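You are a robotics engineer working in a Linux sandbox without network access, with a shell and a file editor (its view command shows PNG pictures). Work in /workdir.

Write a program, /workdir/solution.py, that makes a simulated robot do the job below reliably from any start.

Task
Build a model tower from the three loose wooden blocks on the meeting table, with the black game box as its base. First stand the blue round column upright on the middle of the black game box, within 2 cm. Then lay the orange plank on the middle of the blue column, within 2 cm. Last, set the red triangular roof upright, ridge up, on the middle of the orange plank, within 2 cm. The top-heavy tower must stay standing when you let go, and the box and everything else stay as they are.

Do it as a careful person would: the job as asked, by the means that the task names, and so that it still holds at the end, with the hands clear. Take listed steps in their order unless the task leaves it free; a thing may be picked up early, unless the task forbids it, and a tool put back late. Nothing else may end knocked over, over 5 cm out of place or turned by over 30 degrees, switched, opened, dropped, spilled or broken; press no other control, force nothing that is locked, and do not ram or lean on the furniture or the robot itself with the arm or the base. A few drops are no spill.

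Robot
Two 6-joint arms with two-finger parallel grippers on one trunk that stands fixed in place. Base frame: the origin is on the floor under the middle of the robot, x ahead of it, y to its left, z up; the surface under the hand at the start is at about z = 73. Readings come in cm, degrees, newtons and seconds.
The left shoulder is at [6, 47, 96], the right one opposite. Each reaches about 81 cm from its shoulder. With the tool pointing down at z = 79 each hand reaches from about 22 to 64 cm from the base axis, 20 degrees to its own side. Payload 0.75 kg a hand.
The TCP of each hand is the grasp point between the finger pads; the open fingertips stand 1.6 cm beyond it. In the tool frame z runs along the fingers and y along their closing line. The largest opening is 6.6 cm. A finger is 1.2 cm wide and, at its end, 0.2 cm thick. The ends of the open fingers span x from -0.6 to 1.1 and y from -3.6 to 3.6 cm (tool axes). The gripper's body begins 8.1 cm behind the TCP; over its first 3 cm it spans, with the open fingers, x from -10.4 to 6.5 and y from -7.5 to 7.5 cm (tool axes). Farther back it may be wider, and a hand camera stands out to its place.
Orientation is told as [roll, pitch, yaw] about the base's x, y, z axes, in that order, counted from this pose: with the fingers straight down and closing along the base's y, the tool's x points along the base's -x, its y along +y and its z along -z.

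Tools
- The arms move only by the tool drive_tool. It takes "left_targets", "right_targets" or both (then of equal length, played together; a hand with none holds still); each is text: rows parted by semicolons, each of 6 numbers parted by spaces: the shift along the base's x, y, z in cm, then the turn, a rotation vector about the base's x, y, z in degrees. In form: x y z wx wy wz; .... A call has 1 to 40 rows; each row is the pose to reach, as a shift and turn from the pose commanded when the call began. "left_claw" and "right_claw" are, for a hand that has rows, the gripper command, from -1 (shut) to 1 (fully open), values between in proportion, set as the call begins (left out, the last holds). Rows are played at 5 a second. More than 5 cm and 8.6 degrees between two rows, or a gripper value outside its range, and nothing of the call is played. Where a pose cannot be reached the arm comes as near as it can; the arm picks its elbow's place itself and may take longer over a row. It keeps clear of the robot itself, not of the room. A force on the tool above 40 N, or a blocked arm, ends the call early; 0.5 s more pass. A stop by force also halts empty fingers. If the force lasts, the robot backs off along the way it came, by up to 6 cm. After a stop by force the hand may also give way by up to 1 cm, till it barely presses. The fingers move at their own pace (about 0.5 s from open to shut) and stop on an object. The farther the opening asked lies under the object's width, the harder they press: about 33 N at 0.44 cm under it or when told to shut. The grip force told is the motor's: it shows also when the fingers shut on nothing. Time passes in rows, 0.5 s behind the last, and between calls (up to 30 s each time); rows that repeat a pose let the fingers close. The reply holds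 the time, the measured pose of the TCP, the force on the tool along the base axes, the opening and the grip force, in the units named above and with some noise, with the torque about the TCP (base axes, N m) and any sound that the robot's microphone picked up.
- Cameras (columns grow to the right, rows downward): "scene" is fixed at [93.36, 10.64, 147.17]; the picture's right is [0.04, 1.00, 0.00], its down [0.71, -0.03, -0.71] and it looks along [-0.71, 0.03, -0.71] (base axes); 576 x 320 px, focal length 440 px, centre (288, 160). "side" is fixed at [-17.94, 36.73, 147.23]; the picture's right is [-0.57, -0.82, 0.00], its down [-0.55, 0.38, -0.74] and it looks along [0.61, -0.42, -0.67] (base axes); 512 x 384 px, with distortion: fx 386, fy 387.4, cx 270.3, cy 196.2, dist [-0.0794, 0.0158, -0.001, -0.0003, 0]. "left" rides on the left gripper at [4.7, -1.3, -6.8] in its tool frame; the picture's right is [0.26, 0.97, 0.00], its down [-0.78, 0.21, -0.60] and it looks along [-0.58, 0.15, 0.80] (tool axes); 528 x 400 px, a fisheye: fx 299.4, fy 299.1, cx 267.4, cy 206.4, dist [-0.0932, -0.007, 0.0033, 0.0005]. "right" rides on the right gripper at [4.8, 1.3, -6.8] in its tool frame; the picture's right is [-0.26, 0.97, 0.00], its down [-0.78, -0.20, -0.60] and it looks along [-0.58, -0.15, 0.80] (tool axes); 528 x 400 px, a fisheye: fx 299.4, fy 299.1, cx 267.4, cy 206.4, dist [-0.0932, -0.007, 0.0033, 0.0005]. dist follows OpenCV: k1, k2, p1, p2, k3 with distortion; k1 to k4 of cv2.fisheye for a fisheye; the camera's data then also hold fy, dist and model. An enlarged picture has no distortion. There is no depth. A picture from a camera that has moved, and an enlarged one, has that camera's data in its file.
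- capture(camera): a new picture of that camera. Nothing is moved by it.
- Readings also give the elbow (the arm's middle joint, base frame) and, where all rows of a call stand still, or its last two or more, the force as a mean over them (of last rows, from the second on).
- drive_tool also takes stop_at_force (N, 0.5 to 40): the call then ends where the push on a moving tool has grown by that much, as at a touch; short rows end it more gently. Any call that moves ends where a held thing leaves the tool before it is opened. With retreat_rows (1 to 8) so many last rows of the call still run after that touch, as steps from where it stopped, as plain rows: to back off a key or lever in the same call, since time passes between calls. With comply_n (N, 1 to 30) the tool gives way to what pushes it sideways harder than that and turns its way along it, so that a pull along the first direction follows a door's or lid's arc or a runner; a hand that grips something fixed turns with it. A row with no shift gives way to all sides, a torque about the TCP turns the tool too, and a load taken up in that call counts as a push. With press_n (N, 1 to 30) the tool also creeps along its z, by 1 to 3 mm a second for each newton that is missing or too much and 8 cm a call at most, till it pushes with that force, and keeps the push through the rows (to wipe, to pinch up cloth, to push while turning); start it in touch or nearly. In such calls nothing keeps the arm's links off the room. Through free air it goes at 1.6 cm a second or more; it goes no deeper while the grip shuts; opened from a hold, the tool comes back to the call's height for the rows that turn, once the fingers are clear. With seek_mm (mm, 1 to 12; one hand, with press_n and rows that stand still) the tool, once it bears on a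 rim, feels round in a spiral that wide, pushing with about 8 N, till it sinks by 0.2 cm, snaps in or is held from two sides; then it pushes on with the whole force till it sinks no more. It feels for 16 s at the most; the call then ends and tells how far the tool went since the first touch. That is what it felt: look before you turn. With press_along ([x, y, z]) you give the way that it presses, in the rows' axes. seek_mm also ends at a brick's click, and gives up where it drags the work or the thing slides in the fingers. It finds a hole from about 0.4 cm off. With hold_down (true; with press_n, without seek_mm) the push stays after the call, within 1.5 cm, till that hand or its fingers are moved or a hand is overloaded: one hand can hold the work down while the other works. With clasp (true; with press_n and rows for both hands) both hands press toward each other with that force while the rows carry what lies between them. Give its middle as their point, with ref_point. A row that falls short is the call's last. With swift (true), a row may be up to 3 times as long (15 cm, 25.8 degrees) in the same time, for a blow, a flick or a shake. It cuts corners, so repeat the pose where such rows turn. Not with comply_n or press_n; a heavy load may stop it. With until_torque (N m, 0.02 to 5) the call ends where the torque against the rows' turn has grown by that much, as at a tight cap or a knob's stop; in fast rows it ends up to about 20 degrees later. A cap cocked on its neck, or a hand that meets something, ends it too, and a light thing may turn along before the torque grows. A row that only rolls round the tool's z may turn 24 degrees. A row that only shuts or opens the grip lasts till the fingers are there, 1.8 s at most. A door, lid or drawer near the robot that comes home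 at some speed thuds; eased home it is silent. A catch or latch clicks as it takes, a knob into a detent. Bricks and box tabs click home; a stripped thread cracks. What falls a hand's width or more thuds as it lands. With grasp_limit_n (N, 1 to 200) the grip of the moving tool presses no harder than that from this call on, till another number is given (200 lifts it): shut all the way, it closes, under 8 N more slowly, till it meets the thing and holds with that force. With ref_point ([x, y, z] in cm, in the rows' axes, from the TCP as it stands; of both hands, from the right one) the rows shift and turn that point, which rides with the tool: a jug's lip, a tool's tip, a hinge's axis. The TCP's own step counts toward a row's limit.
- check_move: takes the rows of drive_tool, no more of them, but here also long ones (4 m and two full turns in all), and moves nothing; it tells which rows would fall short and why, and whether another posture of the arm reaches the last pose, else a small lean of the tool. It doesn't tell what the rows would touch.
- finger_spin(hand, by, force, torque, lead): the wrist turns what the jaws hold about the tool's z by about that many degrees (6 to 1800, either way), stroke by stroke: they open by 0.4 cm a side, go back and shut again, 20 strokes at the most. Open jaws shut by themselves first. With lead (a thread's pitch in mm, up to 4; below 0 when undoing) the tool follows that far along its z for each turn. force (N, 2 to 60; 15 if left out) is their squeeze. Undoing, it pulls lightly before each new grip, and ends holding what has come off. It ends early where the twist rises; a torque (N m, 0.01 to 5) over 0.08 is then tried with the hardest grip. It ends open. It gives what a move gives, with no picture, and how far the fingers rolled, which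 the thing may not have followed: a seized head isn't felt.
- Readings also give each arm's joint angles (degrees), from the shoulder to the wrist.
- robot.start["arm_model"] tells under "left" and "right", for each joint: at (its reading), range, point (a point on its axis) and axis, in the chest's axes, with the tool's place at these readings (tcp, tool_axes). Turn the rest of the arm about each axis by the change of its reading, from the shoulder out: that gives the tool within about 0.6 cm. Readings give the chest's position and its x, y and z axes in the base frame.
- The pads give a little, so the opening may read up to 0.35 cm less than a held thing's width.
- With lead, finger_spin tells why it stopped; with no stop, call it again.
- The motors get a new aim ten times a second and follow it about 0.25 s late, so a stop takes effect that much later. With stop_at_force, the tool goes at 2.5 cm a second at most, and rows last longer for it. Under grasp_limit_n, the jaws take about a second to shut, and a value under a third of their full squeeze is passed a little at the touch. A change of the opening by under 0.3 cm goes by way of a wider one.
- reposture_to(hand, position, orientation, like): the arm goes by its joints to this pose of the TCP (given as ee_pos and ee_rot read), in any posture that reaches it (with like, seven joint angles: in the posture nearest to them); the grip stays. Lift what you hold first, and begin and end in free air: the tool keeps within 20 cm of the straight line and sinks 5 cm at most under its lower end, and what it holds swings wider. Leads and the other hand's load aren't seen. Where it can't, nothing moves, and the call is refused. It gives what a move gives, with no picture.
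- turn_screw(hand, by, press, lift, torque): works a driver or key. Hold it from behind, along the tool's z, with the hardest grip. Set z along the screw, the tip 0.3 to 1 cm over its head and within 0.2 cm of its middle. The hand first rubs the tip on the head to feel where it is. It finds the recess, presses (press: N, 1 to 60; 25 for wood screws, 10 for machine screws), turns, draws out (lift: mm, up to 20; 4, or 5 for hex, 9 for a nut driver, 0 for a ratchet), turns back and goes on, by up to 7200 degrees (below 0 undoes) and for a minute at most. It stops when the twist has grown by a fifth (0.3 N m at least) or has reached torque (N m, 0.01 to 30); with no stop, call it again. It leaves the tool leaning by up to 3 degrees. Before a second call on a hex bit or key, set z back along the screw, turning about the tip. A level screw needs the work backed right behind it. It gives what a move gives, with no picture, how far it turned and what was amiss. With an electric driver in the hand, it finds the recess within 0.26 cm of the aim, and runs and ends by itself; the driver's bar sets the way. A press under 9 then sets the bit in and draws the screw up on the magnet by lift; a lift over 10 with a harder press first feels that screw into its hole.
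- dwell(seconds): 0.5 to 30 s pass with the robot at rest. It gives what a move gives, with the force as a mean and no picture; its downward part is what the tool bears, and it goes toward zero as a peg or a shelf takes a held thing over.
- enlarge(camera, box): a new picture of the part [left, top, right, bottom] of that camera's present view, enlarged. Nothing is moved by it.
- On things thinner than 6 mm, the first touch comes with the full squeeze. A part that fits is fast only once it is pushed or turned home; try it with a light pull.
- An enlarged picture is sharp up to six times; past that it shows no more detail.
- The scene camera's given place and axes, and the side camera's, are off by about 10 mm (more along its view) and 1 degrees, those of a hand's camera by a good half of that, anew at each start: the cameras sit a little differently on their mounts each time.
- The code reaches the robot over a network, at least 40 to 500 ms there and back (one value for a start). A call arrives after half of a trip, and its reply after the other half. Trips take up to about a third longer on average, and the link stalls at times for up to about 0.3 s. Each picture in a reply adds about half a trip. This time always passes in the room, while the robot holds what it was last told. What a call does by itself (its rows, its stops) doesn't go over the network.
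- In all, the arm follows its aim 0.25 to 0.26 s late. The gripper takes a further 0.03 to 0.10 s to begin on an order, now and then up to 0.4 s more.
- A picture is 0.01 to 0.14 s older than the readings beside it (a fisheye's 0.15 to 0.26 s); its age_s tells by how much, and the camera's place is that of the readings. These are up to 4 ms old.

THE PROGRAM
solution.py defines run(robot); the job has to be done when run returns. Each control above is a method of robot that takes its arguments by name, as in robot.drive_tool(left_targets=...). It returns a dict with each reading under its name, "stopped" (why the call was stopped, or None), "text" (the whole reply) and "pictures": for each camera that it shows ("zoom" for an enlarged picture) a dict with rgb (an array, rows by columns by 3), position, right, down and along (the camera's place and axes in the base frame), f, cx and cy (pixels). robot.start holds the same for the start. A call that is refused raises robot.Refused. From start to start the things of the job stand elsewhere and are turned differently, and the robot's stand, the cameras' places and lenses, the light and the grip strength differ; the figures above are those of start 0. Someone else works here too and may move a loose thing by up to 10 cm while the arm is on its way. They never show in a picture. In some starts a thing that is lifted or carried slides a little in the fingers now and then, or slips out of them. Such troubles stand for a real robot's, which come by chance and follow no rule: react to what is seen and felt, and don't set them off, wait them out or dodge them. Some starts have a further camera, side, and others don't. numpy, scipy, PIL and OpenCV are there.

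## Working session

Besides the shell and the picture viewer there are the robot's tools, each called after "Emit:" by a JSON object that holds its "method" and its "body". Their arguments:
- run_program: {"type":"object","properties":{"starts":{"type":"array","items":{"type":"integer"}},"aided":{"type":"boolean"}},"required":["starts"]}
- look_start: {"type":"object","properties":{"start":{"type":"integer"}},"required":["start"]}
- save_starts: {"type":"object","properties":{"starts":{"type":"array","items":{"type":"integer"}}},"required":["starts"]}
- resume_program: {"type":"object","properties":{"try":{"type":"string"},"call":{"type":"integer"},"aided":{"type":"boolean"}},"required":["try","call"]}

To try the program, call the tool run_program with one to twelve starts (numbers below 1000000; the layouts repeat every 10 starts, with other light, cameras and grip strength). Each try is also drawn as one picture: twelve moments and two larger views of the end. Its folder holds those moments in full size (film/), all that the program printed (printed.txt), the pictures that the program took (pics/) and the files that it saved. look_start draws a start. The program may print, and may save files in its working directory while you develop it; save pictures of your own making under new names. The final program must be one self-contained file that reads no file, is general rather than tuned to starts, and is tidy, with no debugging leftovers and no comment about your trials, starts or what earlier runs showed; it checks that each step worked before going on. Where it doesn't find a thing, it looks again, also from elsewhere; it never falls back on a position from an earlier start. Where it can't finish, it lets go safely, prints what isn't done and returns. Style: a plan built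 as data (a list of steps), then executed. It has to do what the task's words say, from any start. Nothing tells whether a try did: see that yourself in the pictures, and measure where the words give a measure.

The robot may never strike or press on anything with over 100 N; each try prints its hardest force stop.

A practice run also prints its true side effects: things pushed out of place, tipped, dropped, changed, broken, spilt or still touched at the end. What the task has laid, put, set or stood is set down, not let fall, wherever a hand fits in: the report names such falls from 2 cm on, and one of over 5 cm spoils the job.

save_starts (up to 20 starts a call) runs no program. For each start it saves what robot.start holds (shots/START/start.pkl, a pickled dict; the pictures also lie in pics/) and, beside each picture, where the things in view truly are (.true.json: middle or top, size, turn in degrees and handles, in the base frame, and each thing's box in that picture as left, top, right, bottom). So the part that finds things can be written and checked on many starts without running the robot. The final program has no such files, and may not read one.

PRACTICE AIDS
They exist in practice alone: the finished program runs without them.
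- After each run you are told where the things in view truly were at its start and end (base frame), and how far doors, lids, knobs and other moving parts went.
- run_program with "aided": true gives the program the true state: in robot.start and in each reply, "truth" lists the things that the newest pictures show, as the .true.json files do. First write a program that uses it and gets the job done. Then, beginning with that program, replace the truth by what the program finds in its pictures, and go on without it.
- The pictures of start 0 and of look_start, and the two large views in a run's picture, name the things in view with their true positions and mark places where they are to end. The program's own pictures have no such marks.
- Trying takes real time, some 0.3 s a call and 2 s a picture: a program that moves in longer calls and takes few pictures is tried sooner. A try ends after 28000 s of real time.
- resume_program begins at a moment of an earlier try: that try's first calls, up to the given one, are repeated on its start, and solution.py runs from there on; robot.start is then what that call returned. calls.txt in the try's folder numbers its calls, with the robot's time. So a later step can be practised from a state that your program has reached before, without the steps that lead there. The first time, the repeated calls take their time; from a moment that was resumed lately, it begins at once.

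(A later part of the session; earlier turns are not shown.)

```bash
cd /workdir && cat src/p1_geom.py src/p2_lid.py src/p3_fingers.py
```

```text
"""Builds a tower on the black game box: blue column, orange plank, red roof.

The arms' readings are a few degrees off, so every grasp and every set-down is steered by the
hand's own camera: the known shapes of the blocks and the print on the box's lid are fitted to
its pictures, which gives the true pose of the hand against the work.

Lengths are in cm, angles in degrees, poses are 4 x 4 matrices in the base frame.
"""
from collections import Counter
from contextlib import suppress
from copy import copy
from dataclasses import dataclass
from itertools import product

import cv2
import numpy as np
from scipy.linalg import block_diag
from scipy.ndimage import distance_transform_edt, gaussian_filter, gaussian_filter1d, map_coordinates
from scipy.spatial import ConvexHull
from scipy.spatial.transform import Rotation

TABLE_Z = 73.0
BOX_SIZE = np.array([28.0, 19.0, 4.0])
LID_Z = TABLE_Z + BOX_SIZE[2]
WORK_MIDDLE = np.array([45.0, 0.0])
UP = np.array([0.0, 0.0, 1.0])
FINGERS_DOWN = np.diag([-1.0, 1.0, -1.0])
FIRM = (1e-3,) * 6                      # the slack of a pose that is taken as known


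class Trouble(Exception):
    """A step did not work out; the message tells what was seen or felt."""


class Hopeless(Trouble):
    """A trouble that no further try would get round."""


# ---------------------------------------------------------------- geometry

def rot(vector):
    return Rotation.from_rotvec(vector, degrees=True).as_matrix()


def turn_of(matrix):
    return Rotation.from_matrix(matrix).as_rotvec(degrees=True)


def pose(position=(0, 0, 0), axes=np.eye(3)):
    """One pose, or a stack of them."""
    stack = np.broadcast_shapes(np.shape(position)[:-1], np.shape(axes)[:-2])
    result = np.tile(np.eye(4), stack + (1, 1))
    result[..., :3, :3], result[..., :3, 3] = axes, position
    return result


def inverse(frame):
    return np.linalg.inv(frame)


def apply(frame, points):
    """Points of a frame in the base frame; with a stack of frames, for each of them."""
    points = np.asarray(points, float)
    origin = frame[..., None, :3, 3] if frame.ndim > 2 and points.ndim > 1 else frame[..., :3, 3]
    return points @ np.swapaxes(frame[..., :3, :3], -1, -2) + origin


def moved(frame, step):
    """The frame shifted by step[:3] and turned about its own origin by step[3:]."""
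    step = np.pad(np.asarray(step, float), (0, 6 - len(step)))
    return pose(frame[..., :3, 3] + step[:3], rot(step[3:]) @ frame[..., :3, :3])


def step_between(start, end):
    return np.r_[end[:3, 3] - start[:3, 3], turn_of(end[:3, :3] @ start[:3, :3].T)]


def doubt_of(slack):
    """The covariance of a pose that may be off by about this shift and turn."""
    return np.diag(np.square(slack))


def norm(vectors):
    return np.linalg.norm(vectors, axis=-1)


def unit(vectors):
    return vectors / np.maximum(norm(vectors), 1e-9)[..., None]


def wrap(angle, period=360.0):
    return (angle + period / 2) % period - period / 2


def bearing(vector):
    return np.degrees(np.arctan2(vector[..., 1], vector[..., 0]))


def angle_about(axis, start, end):
    return np.degrees(np.arctan2(np.sum(np.cross(start, end) * axis, -1), np.sum(start * end, -1)))


def tilt_of(direction):
    return np.degrees(np.arccos(np.clip(direction[..., 2], -1, 1)))


def along_line(start, end, spacing, trim=0.0):
    """Evenly spread points of a segment, and its direction at each of them."""
    start, end = np.asarray(start, float), np.asarray(end, float)
    length, direction = norm(end - start), unit(end - start)
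    count = max(1, round((length - 2 * trim) / spacing))
    marks = trim + (np.arange(count) + 0.5) / count * (length - 2 * trim)
    return start + marks[:, None] * direction, np.tile(direction, (count, 1))


# ---------------------------------------------------------------- pictures

class View:
    """A picture and its camera, which sits at `mount` on a `carrier` (a hand, or itself)."""

    def __init__(self, picture, carrier, doubt=doubt_of(FIRM), mount=np.eye(4)):
        self.rgb = cv2.GaussianBlur(picture["rgb"].astype(np.float32), (0, 0), 0.7)
        self.size = np.array(self.rgb.shape[1::-1])
        self.focal = np.array([picture["f"], picture.get("fy", picture["f"])], float)
        self.centre = np.array([picture["cx"], picture["cy"]]) - 0.5
        self.dist = np.asarray(picture.get("dist", np.zeros(5)), float)
        self.fisheye = picture.get("model") == "fisheye"
        self.carrier, self.doubt, self.mount = carrier, doubt, mount
        self.dark_rim = np.zeros(self.rgb.shape[:2], bool)
        if self.fisheye:
            rows, columns = np.indices(self.dark_rim.shape)
            self.dark_rim = np.hypot(columns - self.centre[0], rows - self.centre[1]) > 0.93 * self.focal[0]
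        self.fingers = np.zeros_like(self.dark_rim)     # pixels that show the camera's own fingers
        self.opening = 0.0                              # their gap, in which they hide nothing
        self.held = None                                # a block in the carrier, with its pose there
        self.screens = {}                               # poses of the blocks that may hide others

    @property
    def camera(self):
        return self.carrier @ self.mount

    def pixels(self, points):
        """Where points of the base frame fall; those out of the lens's field land far outside."""
        local = apply(inverse(self.camera), points)
        radius = np.maximum(norm(local[..., :2]), 1e-9)
        angle = np.arctan2(radius, local[..., 2])
        if self.fisheye:
            flat = local[..., :2] * (self._fisheye_radius(np.minimum(angle, 1.7)) / radius)[..., None]
        else:
            flat = local[..., :2] * (np.tan(np.minimum(angle, 1.1)) / radius)[..., None]
            flat = self._distorted(flat)
        return flat * self.focal + self.centre

    def rays(self, pixels):
        """Directions in the base frame that the pixels look along."""
        seen = (np.asarray(pixels, float) - self.centre) / self.focal
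        if self.fisheye:
            radius = np.maximum(norm(seen), 1e-9)
            angle = radius.copy()
            for _ in range(12):
                angle = np.minimum(angle + radius - self._fisheye_radius(angle), 1.5)
            flat = seen * (np.tan(angle) / radius)[..., None]
        else:
            flat = seen
            for _ in range(8):
                flat = flat + seen - self._distorted(flat)
        local = np.concatenate([flat, np.ones_like(flat[..., :1])], axis=-1)
        return unit(local) @ self.camera[:3, :3].T

    def on_level(self, pixels, height):
        """The points at that height which the pixels show."""
        rays, eye = self.rays(pixels), self.camera[:3, 3]
        return eye + rays * ((height - eye[2]) / np.minimum(rays[..., 2], -1e-3))[..., None]

    def shows(self, pixels, points=None):
        """Whether the pixels, which are to show these points, lie in the picture and are not covered."""
        inside = np.all((pixels >= 1) & (pixels <= self.size - 2), axis=-1)
        column, row = np.moveaxis(np.clip(pixels + 0.5, 0, self.size - 1).astype(int), -1, 0)
        covered = self.fingers[row, column]
        if points is not None:
            covered = covered & (abs(apply(inverse(self.carrier), points)[..., 1]) > self.opening / 2 + 0.4)
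        return inside & ~covered & ~self.dark_rim[row, column]

    def sees(self, points, shape=None):
        """Whether no known thing, other than their own shape, stands before the points."""
        clear = np.ones(points.shape[:-1], bool)
        held = {self.held[0]: self.carrier @ self.held[1]} if self.held else {}
        for block, frame in {**self.screens, **held}.items():
            if block is not shape:
                clear &= ~block.covers(frame, self.camera[:3, 3], points)
        return clear

    def scale(self, points):
        """Pixels per cm at these points."""
        return self.focal[0] / norm(points - self.camera[:3, 3])

    def play(self, point):
        """By how many pixels a point may be off, given the doubt about the camera's place."""
        shift, turn = np.sqrt(np.diag(self.doubt).reshape(2, 3).mean(1))
        return shift * self.scale(point) + np.radians(turn) * self.focal[0]

    def sample(self, pixels, image=None):
        image = self.rgb if image is None else image
        where = [pixels[..., 1], pixels[..., 0]]
        if image.ndim == 2:
            return map_coordinates(image, where, order=1, mode="nearest")
        return np.stack([self.sample(pixels, image[..., c]) for c in range(image.shape[2])], -1)

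    def _fisheye_radius(self, angle):
        return angle * np.polyval([*self.dist[3::-1], 1.0], angle ** 2)

    def _distorted(self, flat):
        k1, k2, p1, p2, k3 = self.dist
        x, y = flat[..., 0], flat[..., 1]
        r2 = x * x + y * y
        gain = np.polyval([k3, k2, k1, 1.0], r2)
        return np.stack([x * gain + 2 * p1 * x * y + p2 * (r2 + 2 * x * x),
                         y * gain + p1 * (r2 + 2 * y * y) + 2 * p2 * x * y], -1)


def told_pose(picture):
    axes = np.column_stack([picture["right"], picture["down"], picture["along"]])
    return pose(picture["position"], Rotation.from_matrix(axes).as_matrix())


# ---------------------------------------------------------------- the box's lid

class Lid:
    """The print on the lid, from the lid's middle: x along the title, y toward it."""

    BLACK, SKY, SUN, TITLE = (40, 40, 40), (225, 195, 150), (225, 180, 60), (130, 128, 122)
    HILLS = [(60, 115, 65), (205, 205, 200), (50, 85, 150)]
    STATIONS = [-12.55, -8.33, -4.05, 0.1, 4.35, 8.6, 12.75]
    RIDGES = [[3.87] * 7,
              [-0.5, -0.35, 0.2, -0.62, -1.75, -0.33, -0.97],
              [-3.47, -3.3, -2.05, -3.55, -2.95, -1.6, -2.25],
              [-3.47, -5.25, -3.42, -5.92, -5.33, -6.12, -5.45],
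              [-8.42] * 7]
    SUN_MIDDLE, SUN_RADII = np.array([3.85, 1.15]), np.array([2.3, 1.25])
    TITLE_CORNERS = [(-10.7, 4.95), (10.95, 4.95), (10.95, 8.65), (-10.7, 8.65)]

    def __init__(self):
        ridges = [np.column_stack([self.STATIONS, ridge]) for ridge in self.RIDGES]
        bands = [self.BLACK, self.SKY, *self.HILLS, self.BLACK]
        angles = np.linspace(0, 2 * np.pi, 25)
        sun = self.SUN_MIDDLE + self.SUN_RADII * np.column_stack([np.cos(angles), np.sin(angles)])
        self.patches = [(np.vstack([upper, lower[::-1]]), colour)
                        for upper, lower, colour in zip(ridges, ridges[1:], bands[1:])]
        self.patches += [(sun, self.SUN), (np.array(self.TITLE_CORNERS), self.TITLE)]
        borders = [(ridge, above, below) for ridge, above, below in zip(ridges, bands, bands[1:])]
        for upper, lower, colour in zip(ridges, ridges[1:], bands[1:]):
            borders += [([upper[0], lower[0]], colour, self.BLACK),
                        ([upper[-1], lower[-1]], self.BLACK, colour)]
        borders.append((sun, self.SUN, self.SKY))
        rows = []
        for line, left, right in borders:
            for start, end in zip(line, line[1:]):
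                if norm(end - start) > 0.2:
                    points, tangents = along_line([*start, 0], [*end, 0], 0.4, trim=0.05)
                    rows += [(p, t, left, right) for p, t in zip(points, tangents)]
        self.points, self.tangents, self.left, self.right = (np.array(c, float) for c in zip(*rows))

    def template(self, cell):
        """The lid seen from above, rows along y and columns along x."""
        fine = 8 / cell
        width, height = np.round(BOX_SIZE[:2] / cell).astype(int)
        image = np.full((height * 8, width * 8, 3), self.BLACK, np.float32)
        for corners, colour in self.patches:
            cv2.fillPoly(image, [np.int32((corners + BOX_SIZE[:2] / 2) * fine)], colour)
        return cv2.resize(image, (width, height), interpolation=cv2.INTER_AREA)

    def edges(self, view, frame, reach):
        """Where the print's borders are found, within `reach` pixels of where they should be."""
        scan = Scan(view, apply(frame, self.points), self.tangents @ frame[:3, :3].T, reach, BOX)
        left, right = self.left[scan.kept], self.right[scan.kept]
        wanted = unit(left - right)[:, None]
        contrast = scan.ahead(scan.colours) - scan.behind(scan.colours)
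        likeness = np.sum(unit(contrast) * wanted, -1)
        for side, colour in ((scan.ahead, left), (scan.behind, right)):
            likeness -= 0.5 * np.maximum(0, norm(tint(side(scan.colours)) - tint(colour)[:, None]) - 0.3)
        return scan.best(np.sum(scan.slope * wanted, -1), np.clip((likeness - 0.7) / 0.2, 0, 1))


def tint(colours):
    """Colours apart from their brightness; dark ones count as grey."""
    mean = colours.mean(-1, keepdims=True)
    return (colours - mean) / (mean + 40)


# ---------------------------------------------------------------- fitting shapes to pictures

@dataclass
class Edges:
    """Points of a shape, and how far along the normals they were found in a picture."""
    points: np.ndarray
    normals: np.ndarray
    offsets: np.ndarray
    weights: np.ndarray         # from 0 to 1: how surely each was found
    shares: np.ndarray          # from 0 to 1: how much each counts; little if foreshortened or in glare


class Scan:
    """Colour profiles across a shape's edges; they run to the left of each edge's direction."""

    def __init__(self, view, points, tangents, reach, shape=None, side=3):
        """Edges are sought within `reach` pixels, and the colours beside them `side` pixels off."""
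        pixels = view.pixels(points)
        self.kept = view.shows(pixels, points) & view.sees(points, shape)
        self.points, pixels = points[self.kept], pixels[self.kept]
        way = (view.pixels(self.points + 0.05 * tangents[self.kept]) - pixels) / 0.05
        self.normals = unit(np.column_stack([way[:, 1], -way[:, 0]]))
        self.reach, self.side = reach, side
        self.marks = np.arange(-reach - side, reach + side + 1.0)
        self.pixels = pixels[:, None] + self.marks[:, None] * self.normals[:, None]
        self.colours = view.sample(self.pixels)
        self.slope = gaussian_filter1d(self.colours, 0.8, axis=1, order=1, mode="nearest") * side / 3
        dazzle = np.clip((self.colours[:, reach:-reach].min((1, 2)) - 170) / 50, 0, 0.9)
        self.shares = np.minimum(1, 1.2 * norm(way) / view.scale(self.points)) * (1 - dazzle)
        shown = view.shows(self.pixels, self.points[:, None])
        self.usable = shown & self.ahead(shown) & self.behind(shown) & (abs(self.marks) <= reach)

    def ahead(self, values):
        return np.roll(values, -self.side, axis=1)

    def behind(self, values):
        return np.roll(values, self.side, axis=1)

    def best(self, strength, likeness):
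        """Each profile's most fitting peak of strength."""
        before, after = np.roll(strength, 1, axis=1), np.roll(strength, -1, axis=1)
        peak = self.usable & (strength >= before) & (strength > after) & (strength > 1.5)
        quality = peak * likeness * strength ** 2 / (strength ** 2 + 5.0 ** 2)
        chosen = np.argmax(quality * np.exp(-0.7 * (self.marks / self.reach) ** 2), axis=1)
        at = np.arange(len(chosen)), chosen
        bend = np.minimum(before[at] - 2 * strength[at] + after[at], -1e-6)
        offsets = self.marks[chosen] + np.clip(0.5 * (before[at] - after[at]) / bend, -0.5, 0.5)
        return Edges(self.points, self.normals, offsets, quality[at], self.shares)


@dataclass
class Fit:
    """A shape as fitted to a view."""
    view: View                  # at its corrected place
    pose: np.ndarray
    doubt: np.ndarray           # about that pose
    found: float                # how many of the shape's edge points were found
    sought: float               # how many are in view

    @property
    def support(self):
        return self.found / max(1, self.sought)


def fit(view, shape, frame, slack, reaches, start=None):
    """Moves a shape within its slack, and the view's carrier within its doubt, till the edges agree.

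    The carrier sets out from `start`, if that is given.
    """
    priors = view.carrier, frame
    firmness = np.linalg.inv(block_diag(view.doubt, doubt_of(slack)))
    view = copy(view)
    view.carrier = view.carrier if start is None else start
    for reach in reaches:
        edges = shape.edges(view, frame, reach)
        here = view.pixels(edges.points)
        pull = np.column_stack([np.sum((view.pixels(edges.points + 0.01 * axis) - here) * edges.normals, -1)
                                for axis in np.eye(3)]) / 0.01
        jacobian = np.hstack([-pull, -np.radians(np.cross(edges.points - view.carrier[:3, 3], pull)),
                              pull, np.radians(np.cross(edges.points - frame[:3, 3], pull))])
        drift = np.r_[step_between(priors[0], view.carrier), step_between(priors[1], frame)]
        step = np.zeros(12)
        for scale in np.geomspace(0.7 * reach, max(0.7, 0.12 * reach), 6):
            trust = edges.weights * np.maximum(edges.shares, 0.5) / (1 + ((edges.offsets - jacobian @ step) / scale) ** 2) ** 1.5
            weighted = jacobian.T * trust / (3.0 ** 2 * max(1, scale))
            doubt = np.linalg.inv(weighted @ jacobian + firmness)
            step = doubt @ (weighted @ edges.offsets - firmness @ drift)
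        view.carrier, frame = moved(view.carrier, step[:6]), moved(frame, step[6:])
    view.doubt = doubt[:6, :6]
    edges = shape.edges(view, frame, 4)
    near = abs(edges.offsets) < np.maximum(1.5, 0.09 * view.scale(edges.points))
    return Fit(view, frame, doubt[6:, 6:], edges.shares[near & (edges.weights > 0.15)].sum(), edges.shares.sum())


def narrowing(reach, rounds=5):
    """Search ranges in pixels for the rounds of a fit."""
    return (*np.geomspace(np.clip(reach, 4, 45), 3, rounds).round().astype(int), 3)


LID = Lid()


def top_view(view, middle, half, cell, height, shape):
    """The picture laid onto a level square, rows along y and columns along x, and what it shows."""
    marks = np.arange(-half + cell / 2, half, cell)
    x, y = np.meshgrid(middle[0] + marks, middle[1] + marks)
    points = np.stack([x, y, np.full_like(x, height)], -1)
    pixels = view.pixels(points)
    return view.sample(pixels).astype(np.float32), view.shows(pixels, points) & view.sees(points, shape)


def lid_candidates(view, middle, half, cell=0.5):
    """The likeliest poses of the lid in a view, from matching its print at every turn."""
    def relief(colours, shown):
        layers = np.dstack([2 * tint(colours), np.log(colours.mean(-1) + 40)]).astype(np.float32)
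        weight = np.float32(shown)[..., None]

        def around(values):
            return (cv2.GaussianBlur(values * weight, (0, 0), 2 / cell)
                    / (cv2.GaussianBlur(weight, (0, 0), 2 / cell)[..., None] + 1e-3))

        layers = (layers - around(layers)) * weight
        return layers / np.sqrt(around(layers ** 2).sum(-1, keepdims=True) + 0.1 ** 2)

    image = relief(*top_view(view, middle, half, cell, LID_Z, BOX))
    template = LID.template(cell)
    template = relief(template, np.ones(template.shape[:2]))
    centre = (len(image) - 1) / 2
    peaks = []
    for yaw in range(0, 360, 5):
        turned = cv2.warpAffine(image, cv2.getRotationMatrix2D((centre, centre), yaw, 1), image.shape[:2])
        _, score, _, corner = cv2.minMaxLoc(cv2.matchTemplate(turned, template, cv2.TM_CCORR))
        offset = (np.add(corner, (np.array(template.shape[1::-1]) - 1) / 2) - centre) * cell
        peaks.append((score, pose([*middle[:2], LID_Z], rot([0, 0, yaw])) @ pose([*offset, 0])))
    return [frame for _, frame in sorted(peaks, key=lambda peak: -peak[0])[:6]]


def find_lid(view, believed):
    """The lid as fitted in a view, where it is believed to be or anywhere else; None if not there."""
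    def poses():
        if believed is not None:
            yield believed
        yield from lid_candidates(view, WORK_MIDDLE, 55)

    for frame in poses():
        lid = fit(view, LID, frame, (3, 3, 1e-3, 1e-3, 1e-3, 8), narrowing(16))
        if lid.found >= 100 and lid.support >= 0.5:
            return lid
    return None


def align(view, lid, start=None):
    """The view at the place that the lid's print tells; None if too little of that is made out."""
    loose, fits = copy(view), []
    for loose.doubt in (view.doubt, 16 * view.doubt):
        rough = fit(loose, LID, lid, FIRM, narrowing(max(8, 2.5 * loose.play(lid[:3, 3])), 7), start)
        fits.append(fit(view, LID, lid, FIRM, narrowing(4, 2), rough.view.carrier))
    best = max(fits, key=lambda result: result.found)
    step = step_between(view.carrier, best.view.carrier)
    likely = start is not None or step @ np.linalg.solve(view.doubt + doubt_of([0.25] * 6), step) < 6 ** 2
    return best.view if likely and best.found >= 25 and best.support >= 0.55 else None


# ---------------------------------------------------------------- the fingers

class Fingers:
    """The outline of both fingers as the hand's camera sees it, in the tool frame."""

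    # x, y beyond the pad, z: down the edge that is far from the camera, over the tip, and up again
    OUTLINE = np.array([[-1.76, 0.46, -3.0], [-0.14, 0.03, 1.63], [0.87, 0.03, 1.63], [0.87, 0.2, 1.63],
                        [1.79, 2.22, -3.0]])
    KNUCKLE = np.array([[2.9, 2.6, -4.6], [2.6, 3.0, -6.0], [-1.0, 3.0, -7.5], [-3.0, 0.8, -6.5]])

    def __init__(self, opening):
        self.opening = opening

    def _placed(self, corners, side):
        return (corners + [0, self.opening / 2, 0]) * [1, side, 1]

    def edges(self, view, frame, reach):
        lines = []
        for side in (-1, 1):
            outline = self._placed(self.OUTLINE, side)[::side]
            lines += [along_line(start, end, 0.12, trim=0.05) for start, end in zip(outline, outline[1:])]
        points, tangents = (np.vstack(part) for part in zip(*lines))
        scan = Scan(view, apply(frame, points), tangents @ frame[:3, :3].T, reach)
        inner, outer = scan.behind(scan.colours), scan.ahead(scan.colours)
        grey = np.clip((0.3 - norm(tint(inner))) / 0.15, 0, 1) * np.clip((170 - inner.mean(-1)) / 60, 0, 1)
        unlike = np.clip(np.maximum(norm(tint(outer)) / 0.25, outer.mean(-1) / 60 - 1.5), 0.2, 1)
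        return scan.best(norm(scan.slope), grey * unlike)

    def cover(self, view):
        """Marks the fingers in a view of their own hand."""
        mask = np.zeros(view.fingers.shape, np.uint8)
        for side in (-1, 1):
            corners = self._placed(np.vstack([self.OUTLINE, self.KNUCKLE]), side)
            line = np.vstack([along_line(start, end, 0.2)[0]
                              for start, end in zip(corners, np.roll(corners, -1, axis=0))])
            cv2.fillPoly(mask, [np.int32(view.pixels(apply(view.carrier, line)))], 1)
        view.fingers, view.opening = cv2.dilate(mask, np.ones((5, 5))) > 0, self.opening


def fit_mount(picture, told_mount, opening):
    """Where a hand's camera truly sits, judged by the fingers in its picture, and how sure that is."""
    view = View(picture, told_mount, doubt_of((0.6, 0.6, 0.6, 0.4, 0.4, 0.4)))
    fits = [fit(view, Fingers(opening), np.eye(4), FIRM, narrowing(30, 6), moved(told_mount, shift))
            for shift in np.vstack([np.zeros(3), 0.45 * np.eye(3), -0.45 * np.eye(3)])]
    best = max(fits, key=lambda result: result.support)
    return best.view.carrier, best.support
```

```bash
cd /workdir && cat src/p4_blocks.py src/p5_room.py src/rec.py
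```

```text
# ---------------------------------------------------------------- the blocks

class Block:
    """A convex block. Its frame lies in the middle of its foot, with z up and y across its width."""

    ROUNDING = 0.1

    def __init__(self, name, corners, hues=None, grip_height=None, tumbles=(), ridged=False):
        self.name, self.hues, self.grip_height = name, hues, grip_height
        self.corners = np.array(corners, float)
        self.low, self.high = self.corners.min(0), self.corners.max(0)
        self.width, self.height = self.high[1] - self.low[1], self.high[2]
        self.middle = self.corners.mean(0)
        self.round = len(self.corners) > 8
        self.rests = [rot(turn) for turn in [(0, 0, 0), *tumbles]]
        self.flips = np.array([np.eye(4), pose(self.height * UP, rot([0, 180, 0]))][:1 if ridged else 2])
        hull = ConvexHull(self.corners)
        self.planes = np.unique(hull.equations.round(6), axis=0)
        borders = [(*self.corners[np.intersect1d(hull.simplices[one], hull.simplices[other])],
                    hull.equations[one, :3], hull.equations[other, :3])
                   for one, others in enumerate(hull.neighbors) for other in others
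                   if one < other and hull.equations[one, :3] @ hull.equations[other, :3] < 0.999]
        rows = [(point, tangent, first, second) for start, end, first, second in borders
                for point, tangent in zip(*along_line(start, end, 0.25, min(0.2, norm(end - start) / 4)))]
        points, self.tangents, self.first, self.second = (np.array(column) for column in zip(*rows))
        self.flatness = np.sum(self.first * self.second, -1)
        self.cores = points - self.ROUNDING * (self.first + self.second) / (1 + self.flatness[:, None])

    def resting(self, rest, spot, yaw):
        """The pose in which it lies on one of its faces with its middle over a spot of a surface."""
        axes = rot([0, 0, yaw]) @ self.rests[rest]
        middle, bottom = axes @ self.middle, (self.corners @ axes[2]).min()
        return pose(np.asarray(spot) - [middle[0], middle[1], bottom], axes)

    def restings(self, spot):
        """Its distinct poses on a spot, upright and tumbled."""
        return [self.resting(rest, spot, yaw) for rest in range(len(self.rests))
                for yaw in range(0, 1 if self.round and not rest else 360 if self is ROOF and rest else 180, 12)]

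    def settled(self, frame, level):
        """The pose that it takes when let go in this one, on a surface at that height."""
        poses = [(alike, rest) for alike in self.alike(frame) for rest in range(len(self.rests))]
        alike, rest = max(poses, key=lambda pair: pair[0][2, :3] @ self.rests[pair[1]][2])
        yaw = turn_of(alike[:3, :3] @ self.rests[rest].T)[2]
        return self.resting(rest, [*apply(frame, self.middle)[:2], level], yaw)

    def stands_round(self, frame):
        return self.round and abs(frame[2, 2]) > 0.9

    def alike(self, frame):
        """The poses that look the same as this one."""
        spins = pose(axes=rot(np.outer(range(0, 360, 10 if self.round else 180), UP)))
        return (frame @ spins @ self.flips[:, None]).reshape(-1, 4, 4)

    def gap(self, frame, points):
        """About how far the points lie from it."""
        local = apply(inverse(frame), points)
        beyond = np.maximum(self.low - local, local - self.high)
        if self.round:
            beyond[..., :2] = norm(local[..., :2])[..., None] - self.width / 2
        return beyond.max(-1)

    def paint(self, colours):
        """How much the colours look like this block's, from 0 to 1."""
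        red, green, blue = np.moveaxis(colours, -1, 0)
        hue = np.degrees(np.arctan2(3 ** 0.5 * (green - blue), 2 * red - green - blue))
        middle, spread, fade = self.hues
        rich = np.ptp(colours, axis=-1) / (colours.max(-1) + 20)
        return np.clip(1 - (abs(wrap(hue - middle)) - spread) / fade, 0, 1) * np.clip(rich / 0.15 - 0.7, 0, 1)

    def covers(self, frame, eye, points, margin=0.2):
        """Which of the points it hides from the eye."""
        to_local = inverse(frame)
        points = points + 3 * margin * unit(eye - points)
        start = self.planes[:, :3] @ apply(to_local, eye) + self.planes[:, 3] - margin
        end = apply(to_local, points) @ self.planes[:, :3].T + self.planes[:, 3] - margin
        crossing = start / np.where(abs(start - end) < 1e-9, 1e-9, start - end)
        enters = np.where(start > 0, np.where(end < 0, crossing, 2), 0).max(-1)
        leaves = np.where((start <= 0) & (end > 0), crossing, 1).min(-1)
        return enters < leaves

    def outline(self, frame, eye):
        """Points on its visible edges, their directions, and which of them bound its silhouette."""
        sight = unit(self.cores - apply(inverse(frame), eye))
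        first, second = -np.sum(self.first * sight, -1), -np.sum(self.second * sight, -1)
        rim = (first > 0) != (second > 0)
        shown = rim | ((np.minimum(first, second) > 0.08) & (self.flatness < 0.8))
        across = unit(np.cross(self.tangents, sight))
        sense = np.sign(np.sum(across * (self.first + self.second), -1))[:, None]
        bulge = np.where(rim[:, None], across * sense, unit(self.first + self.second))
        return (apply(frame, (self.cores + self.ROUNDING * bulge)[shown]),
                (self.tangents * sense)[shown] @ frame[:3, :3].T, rim[shown])

    def edges(self, view, frame, reach):
        points, tangents, rim = self.outline(frame, view.camera[:3, 3])
        scale = view.scale(apply(frame, self.middle))
        scan = Scan(view, points, tangents, reach, self, int(np.clip(0.22 * scale, 3, 8)))
        inner, outer = scan.behind(scan.colours), scan.ahead(scan.colours)
        return scan.best(norm(scan.slope), self._likeness(inner, outer, rim[scan.kept, None], scale))

    def _likeness(self, inner, outer, rim, scale):
        """How much the colours on both sides fit an edge; from near, glare may hide the paint."""
        step = norm(inner - outer) / (0.5 * norm(inner + outer) + 40)
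        paints = self.paint(np.array([inner, outer]))
        glares = 0.4 * nearness(scale) * np.clip((np.min([inner, outer], -1) - 130) / 50, 0, 1)
        within, beyond = np.maximum(paints, glares)
        return within * np.where(rim, 1 - 0.5 * paints[1], 0.5 * beyond) * np.clip(step / 0.15 - 0.2, 0, 1)

    def looks(self, view, frame):
        """How much of it would show at this pose, how well that is painted, and how it stands out."""
        points, _, rim = self.outline(frame, view.camera[:3, 3])
        middle = apply(frame, self.middle)

        def colours_at(scale):
            spots = middle + scale * (points[rim] - middle)
            pixels = view.pixels(spots)
            return view.sample(pixels), view.shows(pixels, spots) & view.sees(spots, self)

        inner, shown = (np.concatenate(part) for part in zip(*map(colours_at, (0.2, 0.45, 0.7))))
        outer, around = colours_at(1.35)
        if shown.sum() < 10 or around.sum() < 10:
            return 0.0, 0.0, 0.0
        paint = self.paint(inner[shown])
        glow = np.percentile(paint * inner[shown].max(-1), 70)
        rival = np.percentile((self.paint(outer) * outer.max(-1))[around], 60)
        return shown.mean(), paint.mean(), glow / (rival + 60)

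    def search(self, view, frames, radius, count):
        """The best few of the poses, each slid across the view by up to `radius` to fit its edges."""
        grid = np.arange(-radius, radius + 0.01, 0.35)
        slides = np.stack(np.meshgrid(grid, grid), -1).reshape(-1, 2)
        slides = slides[norm(slides) <= radius + 0.01]
        results = []
        for frame in frames:
            points, tangents, rim = (part[::3] for part in self.outline(frame, view.camera[:3, 3]))
            middle = apply(frame, self.middle)
            pixels, scale = view.pixels(points), view.scale(middle)
            way = unit(view.pixels(points + 0.05 * tangents) - pixels)
            outward = np.column_stack([way[:, 1], -way[:, 0]]) * max(1.5, 0.3 * scale)
            pixels = pixels + scale * slides[:, None]
            likeness = self._likeness(view.sample(pixels - outward), view.sample(pixels + outward), rim, scale)
            shown = view.shows(pixels, points) & view.shows(pixels + outward, points)
            scores = np.sum(likeness * shown, -1) / (shown.sum(-1) + 0.2 * len(points))
            best = np.argmax(scores)
            place = view.on_level(view.pixels(middle) + scale * slides[best], middle[2])
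            results.append((scores[best], moved(frame, place - middle)))
        return [frame for _, frame in sorted(results, key=lambda result: -result[0])[:count]]


def nearness(scale):
    """From 0 to 1: whether a block is so large in a picture that its outline alone tells it."""
    return np.clip((scale - 9) / 6, 0, 1)


def cuboid(*spans):
    return np.stack(np.meshgrid(*spans, indexing="ij"), -1).reshape(-1, 3)


COLUMN = Block("blue column",
               [(1.8 * np.cos(a), 1.8 * np.sin(a), z) for a in np.arange(32) * np.pi / 16 for z in (0, 5)],
               hues=(-140, 15, 15), grip_height=2.5, tumbles=[(0, 90, 0)])
PLANK = Block("orange plank", cuboid((-4, 4), (-2, 2), (0, 2)),
              hues=(26, 10, 8), grip_height=1.0, tumbles=[(90, 0, 0), (0, 90, 0)])
ROOF = Block("red roof", [(x, y, z) for x, z in ((-3.5, 0), (3.5, 0), (0, 3.5)) for y in (-2, 2)],
             hues=(-3, 9, 8), grip_height=1.3, tumbles=[(0, 135, 0), (90, 0, 0)], ridged=True)
BOX = Block("black game box", cuboid((-14, 14), (-9.5, 9.5), (-4, 0)))
PLATE = Block("robot's base plate", cuboid((-19, 19), (-61, 61), (78.3, 83.3)))
LOOSE = (COLUMN, PLANK, ROOF)


@dataclass
class Sighting:
    """A block as fitted in one view."""
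    view: View                  # at its corrected place
    pose: np.ndarray
    shown: float                # the share of the block that this view can show
    credit: float               # from 0 to 1: how surely it is the block


def sight(view, block, frames, radius):
    """The best fit of a resting block within about `radius` of one of these poses."""
    sightings = []
    for frame in block.search(view, frames, radius, min(len(frames), 3 + len(frames) // 20)):
        shift, turn = min(radius, 1.5), 1e-3 if block.stands_round(frame) else 20
        scale = view.scale(apply(frame, block.middle))
        result = fit(view, block, frame, (shift, shift, 1e-3, 1e-3, 1e-3, turn), narrowing(0.7 * scale))
        shown, paint, glow = block.looks(result.view, result.pose)
        colour = min(1, paint / 0.8) * np.clip((glow - 0.6) / 0.35, 0, 1)
        colour = max(colour, nearness(scale) * min(1, paint / 0.4))
        credit = result.support * colour * min(1, np.sqrt(shown / 0.8)) * (1 if frame[2, 2] > 0.9 else 0.93)
        sightings.append(Sighting(result.view, result.pose, shown, credit))
    return max(sightings, key=lambda sighting: sighting.credit)


def colour_peaks(view, block, middle, half, level, count, cell=0.5):
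    """Spots of a level where a patch of the block's size and colour stands out all round."""
    image, shown = top_view(view, middle, half, cell, level + 0.7 * block.height, block)
    value = np.float32(block.paint(image) * np.log(1 + np.ptp(image, axis=-1) / 30))
    weight = cv2.GaussianBlur(np.float32(shown), (0, 0), 0.7 / cell)
    core = cv2.GaussianBlur(value * shown, (0, 0), 0.7 / cell) / (weight + 1e-3)
    angles = np.arange(12) * np.pi / 6
    ring = [np.roll(np.where(weight > 0.3, core, np.nan), np.round(shift).astype(int), (0, 1))
            for shift in 5.5 / cell * np.column_stack([np.cos(angles), np.sin(angles)])]
    lift = np.sort(np.nan_to_num(core - np.array(ring), nan=0.1), axis=0)[1:6].mean(0) * (weight > 0.5)
    lift = cv2.GaussianBlur(np.float32(lift), (0, 0), 0.8 / cell)
    rows, columns = np.nonzero((lift == cv2.dilate(lift, np.ones((11, 11)))) & (lift > 0.04))
    spots = np.array(middle[:2]) - half + cell * (np.column_stack([columns, rows]) + 0.5)
    return [np.r_[spots[index], level] for index in np.argsort(-lift[rows, columns])[:count]]


def find_block(views, block, lid, top, believed, decoys):
    """The block's pose that the views agree on best, or None if none convinces.

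    It is sought where it is believed to be, on the table, on the lid and on the `top` of the tower.
    `decoys` are poses in which a close look has failed to find it.
    """
    def merit(frame):
        checks = [sight(view, block, [frame], 1.05) for view in views]
        votes = sum(max(check.credit - 0.45, -0.15 * check.shown) for check in checks)
        return votes * 0.3 ** sum(norm(frame[:3, 3] - decoy[:3, 3]) < 3 for decoy in decoys)

    rated = [] if believed is None else [(merit(believed) + 0.2, believed)]
    if rated and rated[0][0] > 0.8:
        return believed
    for view in views:
        spots = colour_peaks(view, block, WORK_MIDDLE, 45, TABLE_Z, 8 if block is PLANK else 4)
        spots = [spot for spot in spots if BOX.gap(lid, spot + UP) > 0] + top
        spots += [spot for spot in colour_peaks(view, block, lid[:3, 3], 20, LID_Z, 3)
                  if BOX.gap(lid, spot) < 1]
        sightings = [sight(view, block, block.restings(spot), 2.0) for spot in spots]
        sightings.sort(key=lambda sighting: -sighting.credit)
        rated += [(merit(sighting.pose) + 0.01 * sighting.credit, sighting.pose)
                  for sighting in sightings[:2] if sighting.credit > 0.45]
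    score, frame = max(rated, key=lambda pair: pair[0], default=(0, None))
    return frame if score > 0.12 else None


# ---------------------------------------------------------------- free space

class Room:
    """Where a hand may be. Space is free from where a camera saw table or floor through it, upward."""

    CELL = 1.5
    LOW, HIGH = np.array([9.0, -63.0, TABLE_Z]), np.array([90.0, 63.0, 116.0])

    def __init__(self):
        marks = [np.arange(low, high, self.CELL) for low, high in zip(self.LOW, self.HIGH)]
        self.cells = np.stack(np.meshgrid(*marks, indexing="ij"), -1)
        self.ground = self.cells[:, :, 0]
        self.free = self.cells[..., 0] < PLATE.high[0] + 5
        self.taken = np.zeros(self.ground.shape[:2], bool)      # some other thing was seen there
        self.wood = np.zeros_like(self.taken)                   # the table's top was seen there
        self.danger = np.zeros(self.free.shape)

    def add(self, view):
        """Takes in a view; the known things that screen it count as free, as they are avoided anyway."""
        wood, bare, coloured = self._classify(view)
        pixels = view.pixels(self.cells)
        shown = view.shows(pixels)
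        column, row = np.moveaxis(np.clip(pixels + 0.5, 0, view.size - 1).astype(int), -1, 0)
        self.free |= shown & bare[row, column] & (self.cells[..., 2] < view.camera[2, 3] - 3)
        on_ground = shown[..., 0] & view.sees(self.ground)
        self.wood |= on_ground & wood[row, column][..., 0]
        self.taken |= on_ground & coloured[row, column][..., 0]
        for block, frame in view.screens.items():
            self.free[..., 0] |= block.gap(frame, self.ground) < 1.5
        filled = ~np.logical_or.accumulate(self.free, axis=2)
        self.danger = gaussian_filter(filled * np.where(self.taken, 1.0, 0.3)[..., None], 1.0)

    def danger_at(self, points):
        index = np.moveaxis((points - self.LOW) / self.CELL, -1, 0)
        return map_coordinates(self.danger, index, order=1, mode="nearest")

    def spots(self, poses):
        """Places on the table with room for a block and a hand."""
        inland = distance_transform_edt(np.pad(self.wood, 1))[1:-1, 1:-1] * self.CELL
        spots = self.ground[::2, ::2][inland[::2, ::2] > 5.5]
        for block, frame in poses.items():
            spots = spots[block.gap(frame, spots) > 6.0]
        return spots

    @staticmethod
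    def _classify(view):
        """The pixels that show the table's wood, those that show table or floor, and all but greys."""
        red, green, blue = np.moveaxis(cv2.GaussianBlur(view.rgb, (0, 0), 1.5), -1, 0)
        redness = (red - green) / (red + 20)
        wood = (redness > 0.27) & (redness < 0.47) & (green > blue)
        level = np.percentile(red[wood], 60) if wood.any() else 255
        bare = (redness / 0.37 + 0.8 * blue / level > 1.05) & (redness < 0.47) & ~view.fingers
        bare = cv2.morphologyEx(np.uint8(bare), cv2.MORPH_CLOSE, np.ones((3, 3)))
        count, parts = cv2.connectedComponents(cv2.morphologyEx(bare, cv2.MORPH_OPEN, np.ones((5, 5))))
        on_table = np.bincount(parts[wood], minlength=count) > 0.015 * wood.size
        bare = on_table[parts] & (parts > 0)
        return wood & bare, bare, abs(red - blue) > 0.2 * (red + 20)




# ================================================================ development recorder
import pickle, time, traceback, sys
np.set_printoptions(precision=2, suppress=True, linewidth=200)
LOG = []; TRUTH = {}; CLOCK = [0]; LAST = {}
NAMES = {'toy column': COLUMN, 'toy plank': PLANK, 'toy roof': ROOF, 'game box': BOX}
class Rec:
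    def __init__(s, r): s._r = r; s.start = r.start; s.Refused = r.Refused
    def __getattr__(s, k):
        f = getattr(s._r, k)
        def g(**a):
            rep = f(**a); CLOCK[0] += 1
            LOG.append(('call', k, a, rep if k == 'capture' else {n: v for n, v in rep.items() if n != 'pictures'}))
            if 'truth' in rep and k == 'capture':
                TRUTH.clear(); TRUTH.update({NAMES[t['name']]: t for t in rep['truth'] if t['name'] in NAMES and (t['name'] != 'game box' or t['size'][0] == 28)})
            if k != 'capture' and rep.get('pictures'): LAST['pics'] = LAST.get('pics', 0) + 1
            if k == 'drive_tool' and (rep.get('sound') or 'heard' in rep['text']): say('   sound', rep.get('sound'), [l for l in rep['text'].split('\n') if 'heard' in l])
            return rep
        return g
def say(*a): print('%3d' % CLOCK[0], *a, flush=True)
def _desc(h, t):
    st, an, _ = posture(h.shoulder, t); yaw = bearing(t[:3, 1]) - 90; lean = np.degrees(np.arcsin(t[:3, 2] @ rot([0, 0, yaw])[:, 0]))
    return f'{apply(t, PINCH).round(1)} yaw {wrap(yaw):.0f} lean {lean:.0f} d {st:.1f} q {np.round(an)}'
def _cmp(sc, block, frame):
    if block not in TRUTH: return ''
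    t = TRUTH[block]; c = apply(frame, (block.low + block.high) / 2)
    if BOX in TRUTH:
        b = TRUTH[BOX]; c = apply(pose([*b['centre'][:2], 77], rot([0, 0, b['yaw']])) @ inverse(sc.poses[BOX]), c)
    return f"err{'' if BOX in TRUTH else '(abs)'} {c - t['centre']} tilt {tilt_of(frame[:3, 2]):.1f}/{t['tilt']}"
def wrapm(cls, name, after):
    f = getattr(cls, name)
    def g(self, *a, **k):
        r = f(self, *a, **k); after(self, r, *a, **k); return r
    setattr(cls, name, g)
_fit = fit
def fit(view, shape, *a, **k):
    r = _fit(view, shape, *a, **k); LAST.setdefault(type(shape).__name__, []).append((r.found, r.sought)); return r
_sight = sight
def sight(*a):
    r = _sight(*a); LAST.setdefault('sight', []).append(r); return r
_look = Scene.look
def look(sc, hand):
    for k in ('Lid', 'Centred', 'sight', 'Block'): LAST[k] = []
    st = dict(side=hand.side, errors=(hand.errors.values, hand.errors.covariance), mount=hand.mount, load=hand.load and hand.load.name, hold=hand.hold, poses={b.name: p for b, p in sc.poses.items()})
    try: r = _look(sc, hand)
    finally:
        st.update(reading=hand.reading, opening=hand.opening, after=hand.pose, doubt=hand.doubt, hold2=hand.hold); LOG.append(('look', st))
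    e = hand.errors.step(hand.reading); roll = e[3:] @ hand.reading[:3, 2]
    say(f'   look {hand.side[0]} lid', ' '.join('%d/%d' % x for x in LAST['Lid'][:3]) + '.' * len(LAST['Lid'][3:]), f'roll {roll:.1f} off {e[:3].round(1)} {(e[3:] - roll * hand.reading[:3, 2]).round(1)} sd {np.trace(hand.doubt[:2, :2]) ** .5:.2f}',
        f'load {[round(a / max(b, 1), 2) for a, b in LAST["Centred"]]} w {hand.opening:.2f} mid {apply(hand.hold, hand.load.middle)} ' + _cmp(sc, hand.load, hand.pose @ hand.hold) if hand.load else '')
    return r
Scene.look = look
def _insp(sc, r, hand, block):
    s = max(LAST['sight'], key=lambda s: s.credit); LOG.append(('inspect', block.name, s.pose, s.view.carrier, s.credit))
    say(f'     inspect {block.name} {r} credit {s.credit:.2f} shown {s.shown:.2f} pinch {apply(inverse(s.pose) @ hand.pose, PINCH)}', _cmp(sc, block, s.pose))
wrapm(Scene, 'inspect', _insp)
wrapm(Scene, 'survey', lambda sc, r, *a: (LOG.append(('survey', {b.name: p for b, p in sc.poses.items()}, sc.cameras, [(h.pose, h.mount, h.opening) for h in sc.hands])), say('survey', {b.name[-6:]: (p[:3, 3].round(1).tolist(), round(bearing(p[:3, 0])), round(tilt_of(p[:3, 2]))) for b, p in sc.poses.items() if b is not PLATE}, 'cpu', round(time.process_time()))))
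wrapm(Planner, 'next_leg', lambda pl, leg, *a: say(f'LEG {leg.block.name} {leg.hand.side} cost {leg.cost:.1f} skew {0 if leg.block.round else wrap(bearing(leg.grip[:3, 1]) - 90, 180):.0f}', _desc(leg.hand, pl.poses[leg.block] @ leg.grip), '' if leg.spot is None else f'RELAY {leg.spot[:2, 3]}'))
wrapm(Planner, 'best_place', lambda pl, f, hand, *a: say('  place', None if f is None else _desc(hand, f @ inverse(hand.hold))))
wrapm(Planner, 'vantage', lambda pl, f, hand, base, tool: say('  vantage', (f - tool)[:3, 3]))
wrapm(Planner, 'route', lambda pl, p, hand, goal: (LOG.append(('route', hand.side, p)), say(f'  route {hand.side[0]} worst {pl.cost(hand, p[3:-2]).max():.1f} top {apply(p, PINCH)[:, 2].max():.0f}')))
wrapm(Hand, 'ease', lambda h, r, goal, *a, **k: say('     eased, miss', step_between(h.pose, goal).round(2)))
wrapm(Hand, 'shut', lambda h, r: say('   shut', h.opening))
_td = Hand.touch_down
def td(h, gap, *a):
    p = h.pose; r = _td(h, gap, *a); say(f'   touch_down {r} gap {gap:.2f} moved', step_between(p, h.pose)); return r
Hand.touch_down = td
wrapm(Builder, 'put', lambda b, r, *a: say('  PUT', [round(float(b.scene.offset(s.block, s.base)), 2) for s in PLAN]))
_run = run
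def run(robot):
    LOG.append(('start', robot.start))
    try: _run(Rec(robot))
    except Exception: traceback.print_exc(file=sys.stdout)
    finally:
        say('cpu', round(time.process_time()), 'extra pics', LAST.get('pics'))
        pickle.dump(LOG, open('log.pkl', 'wb'))
```

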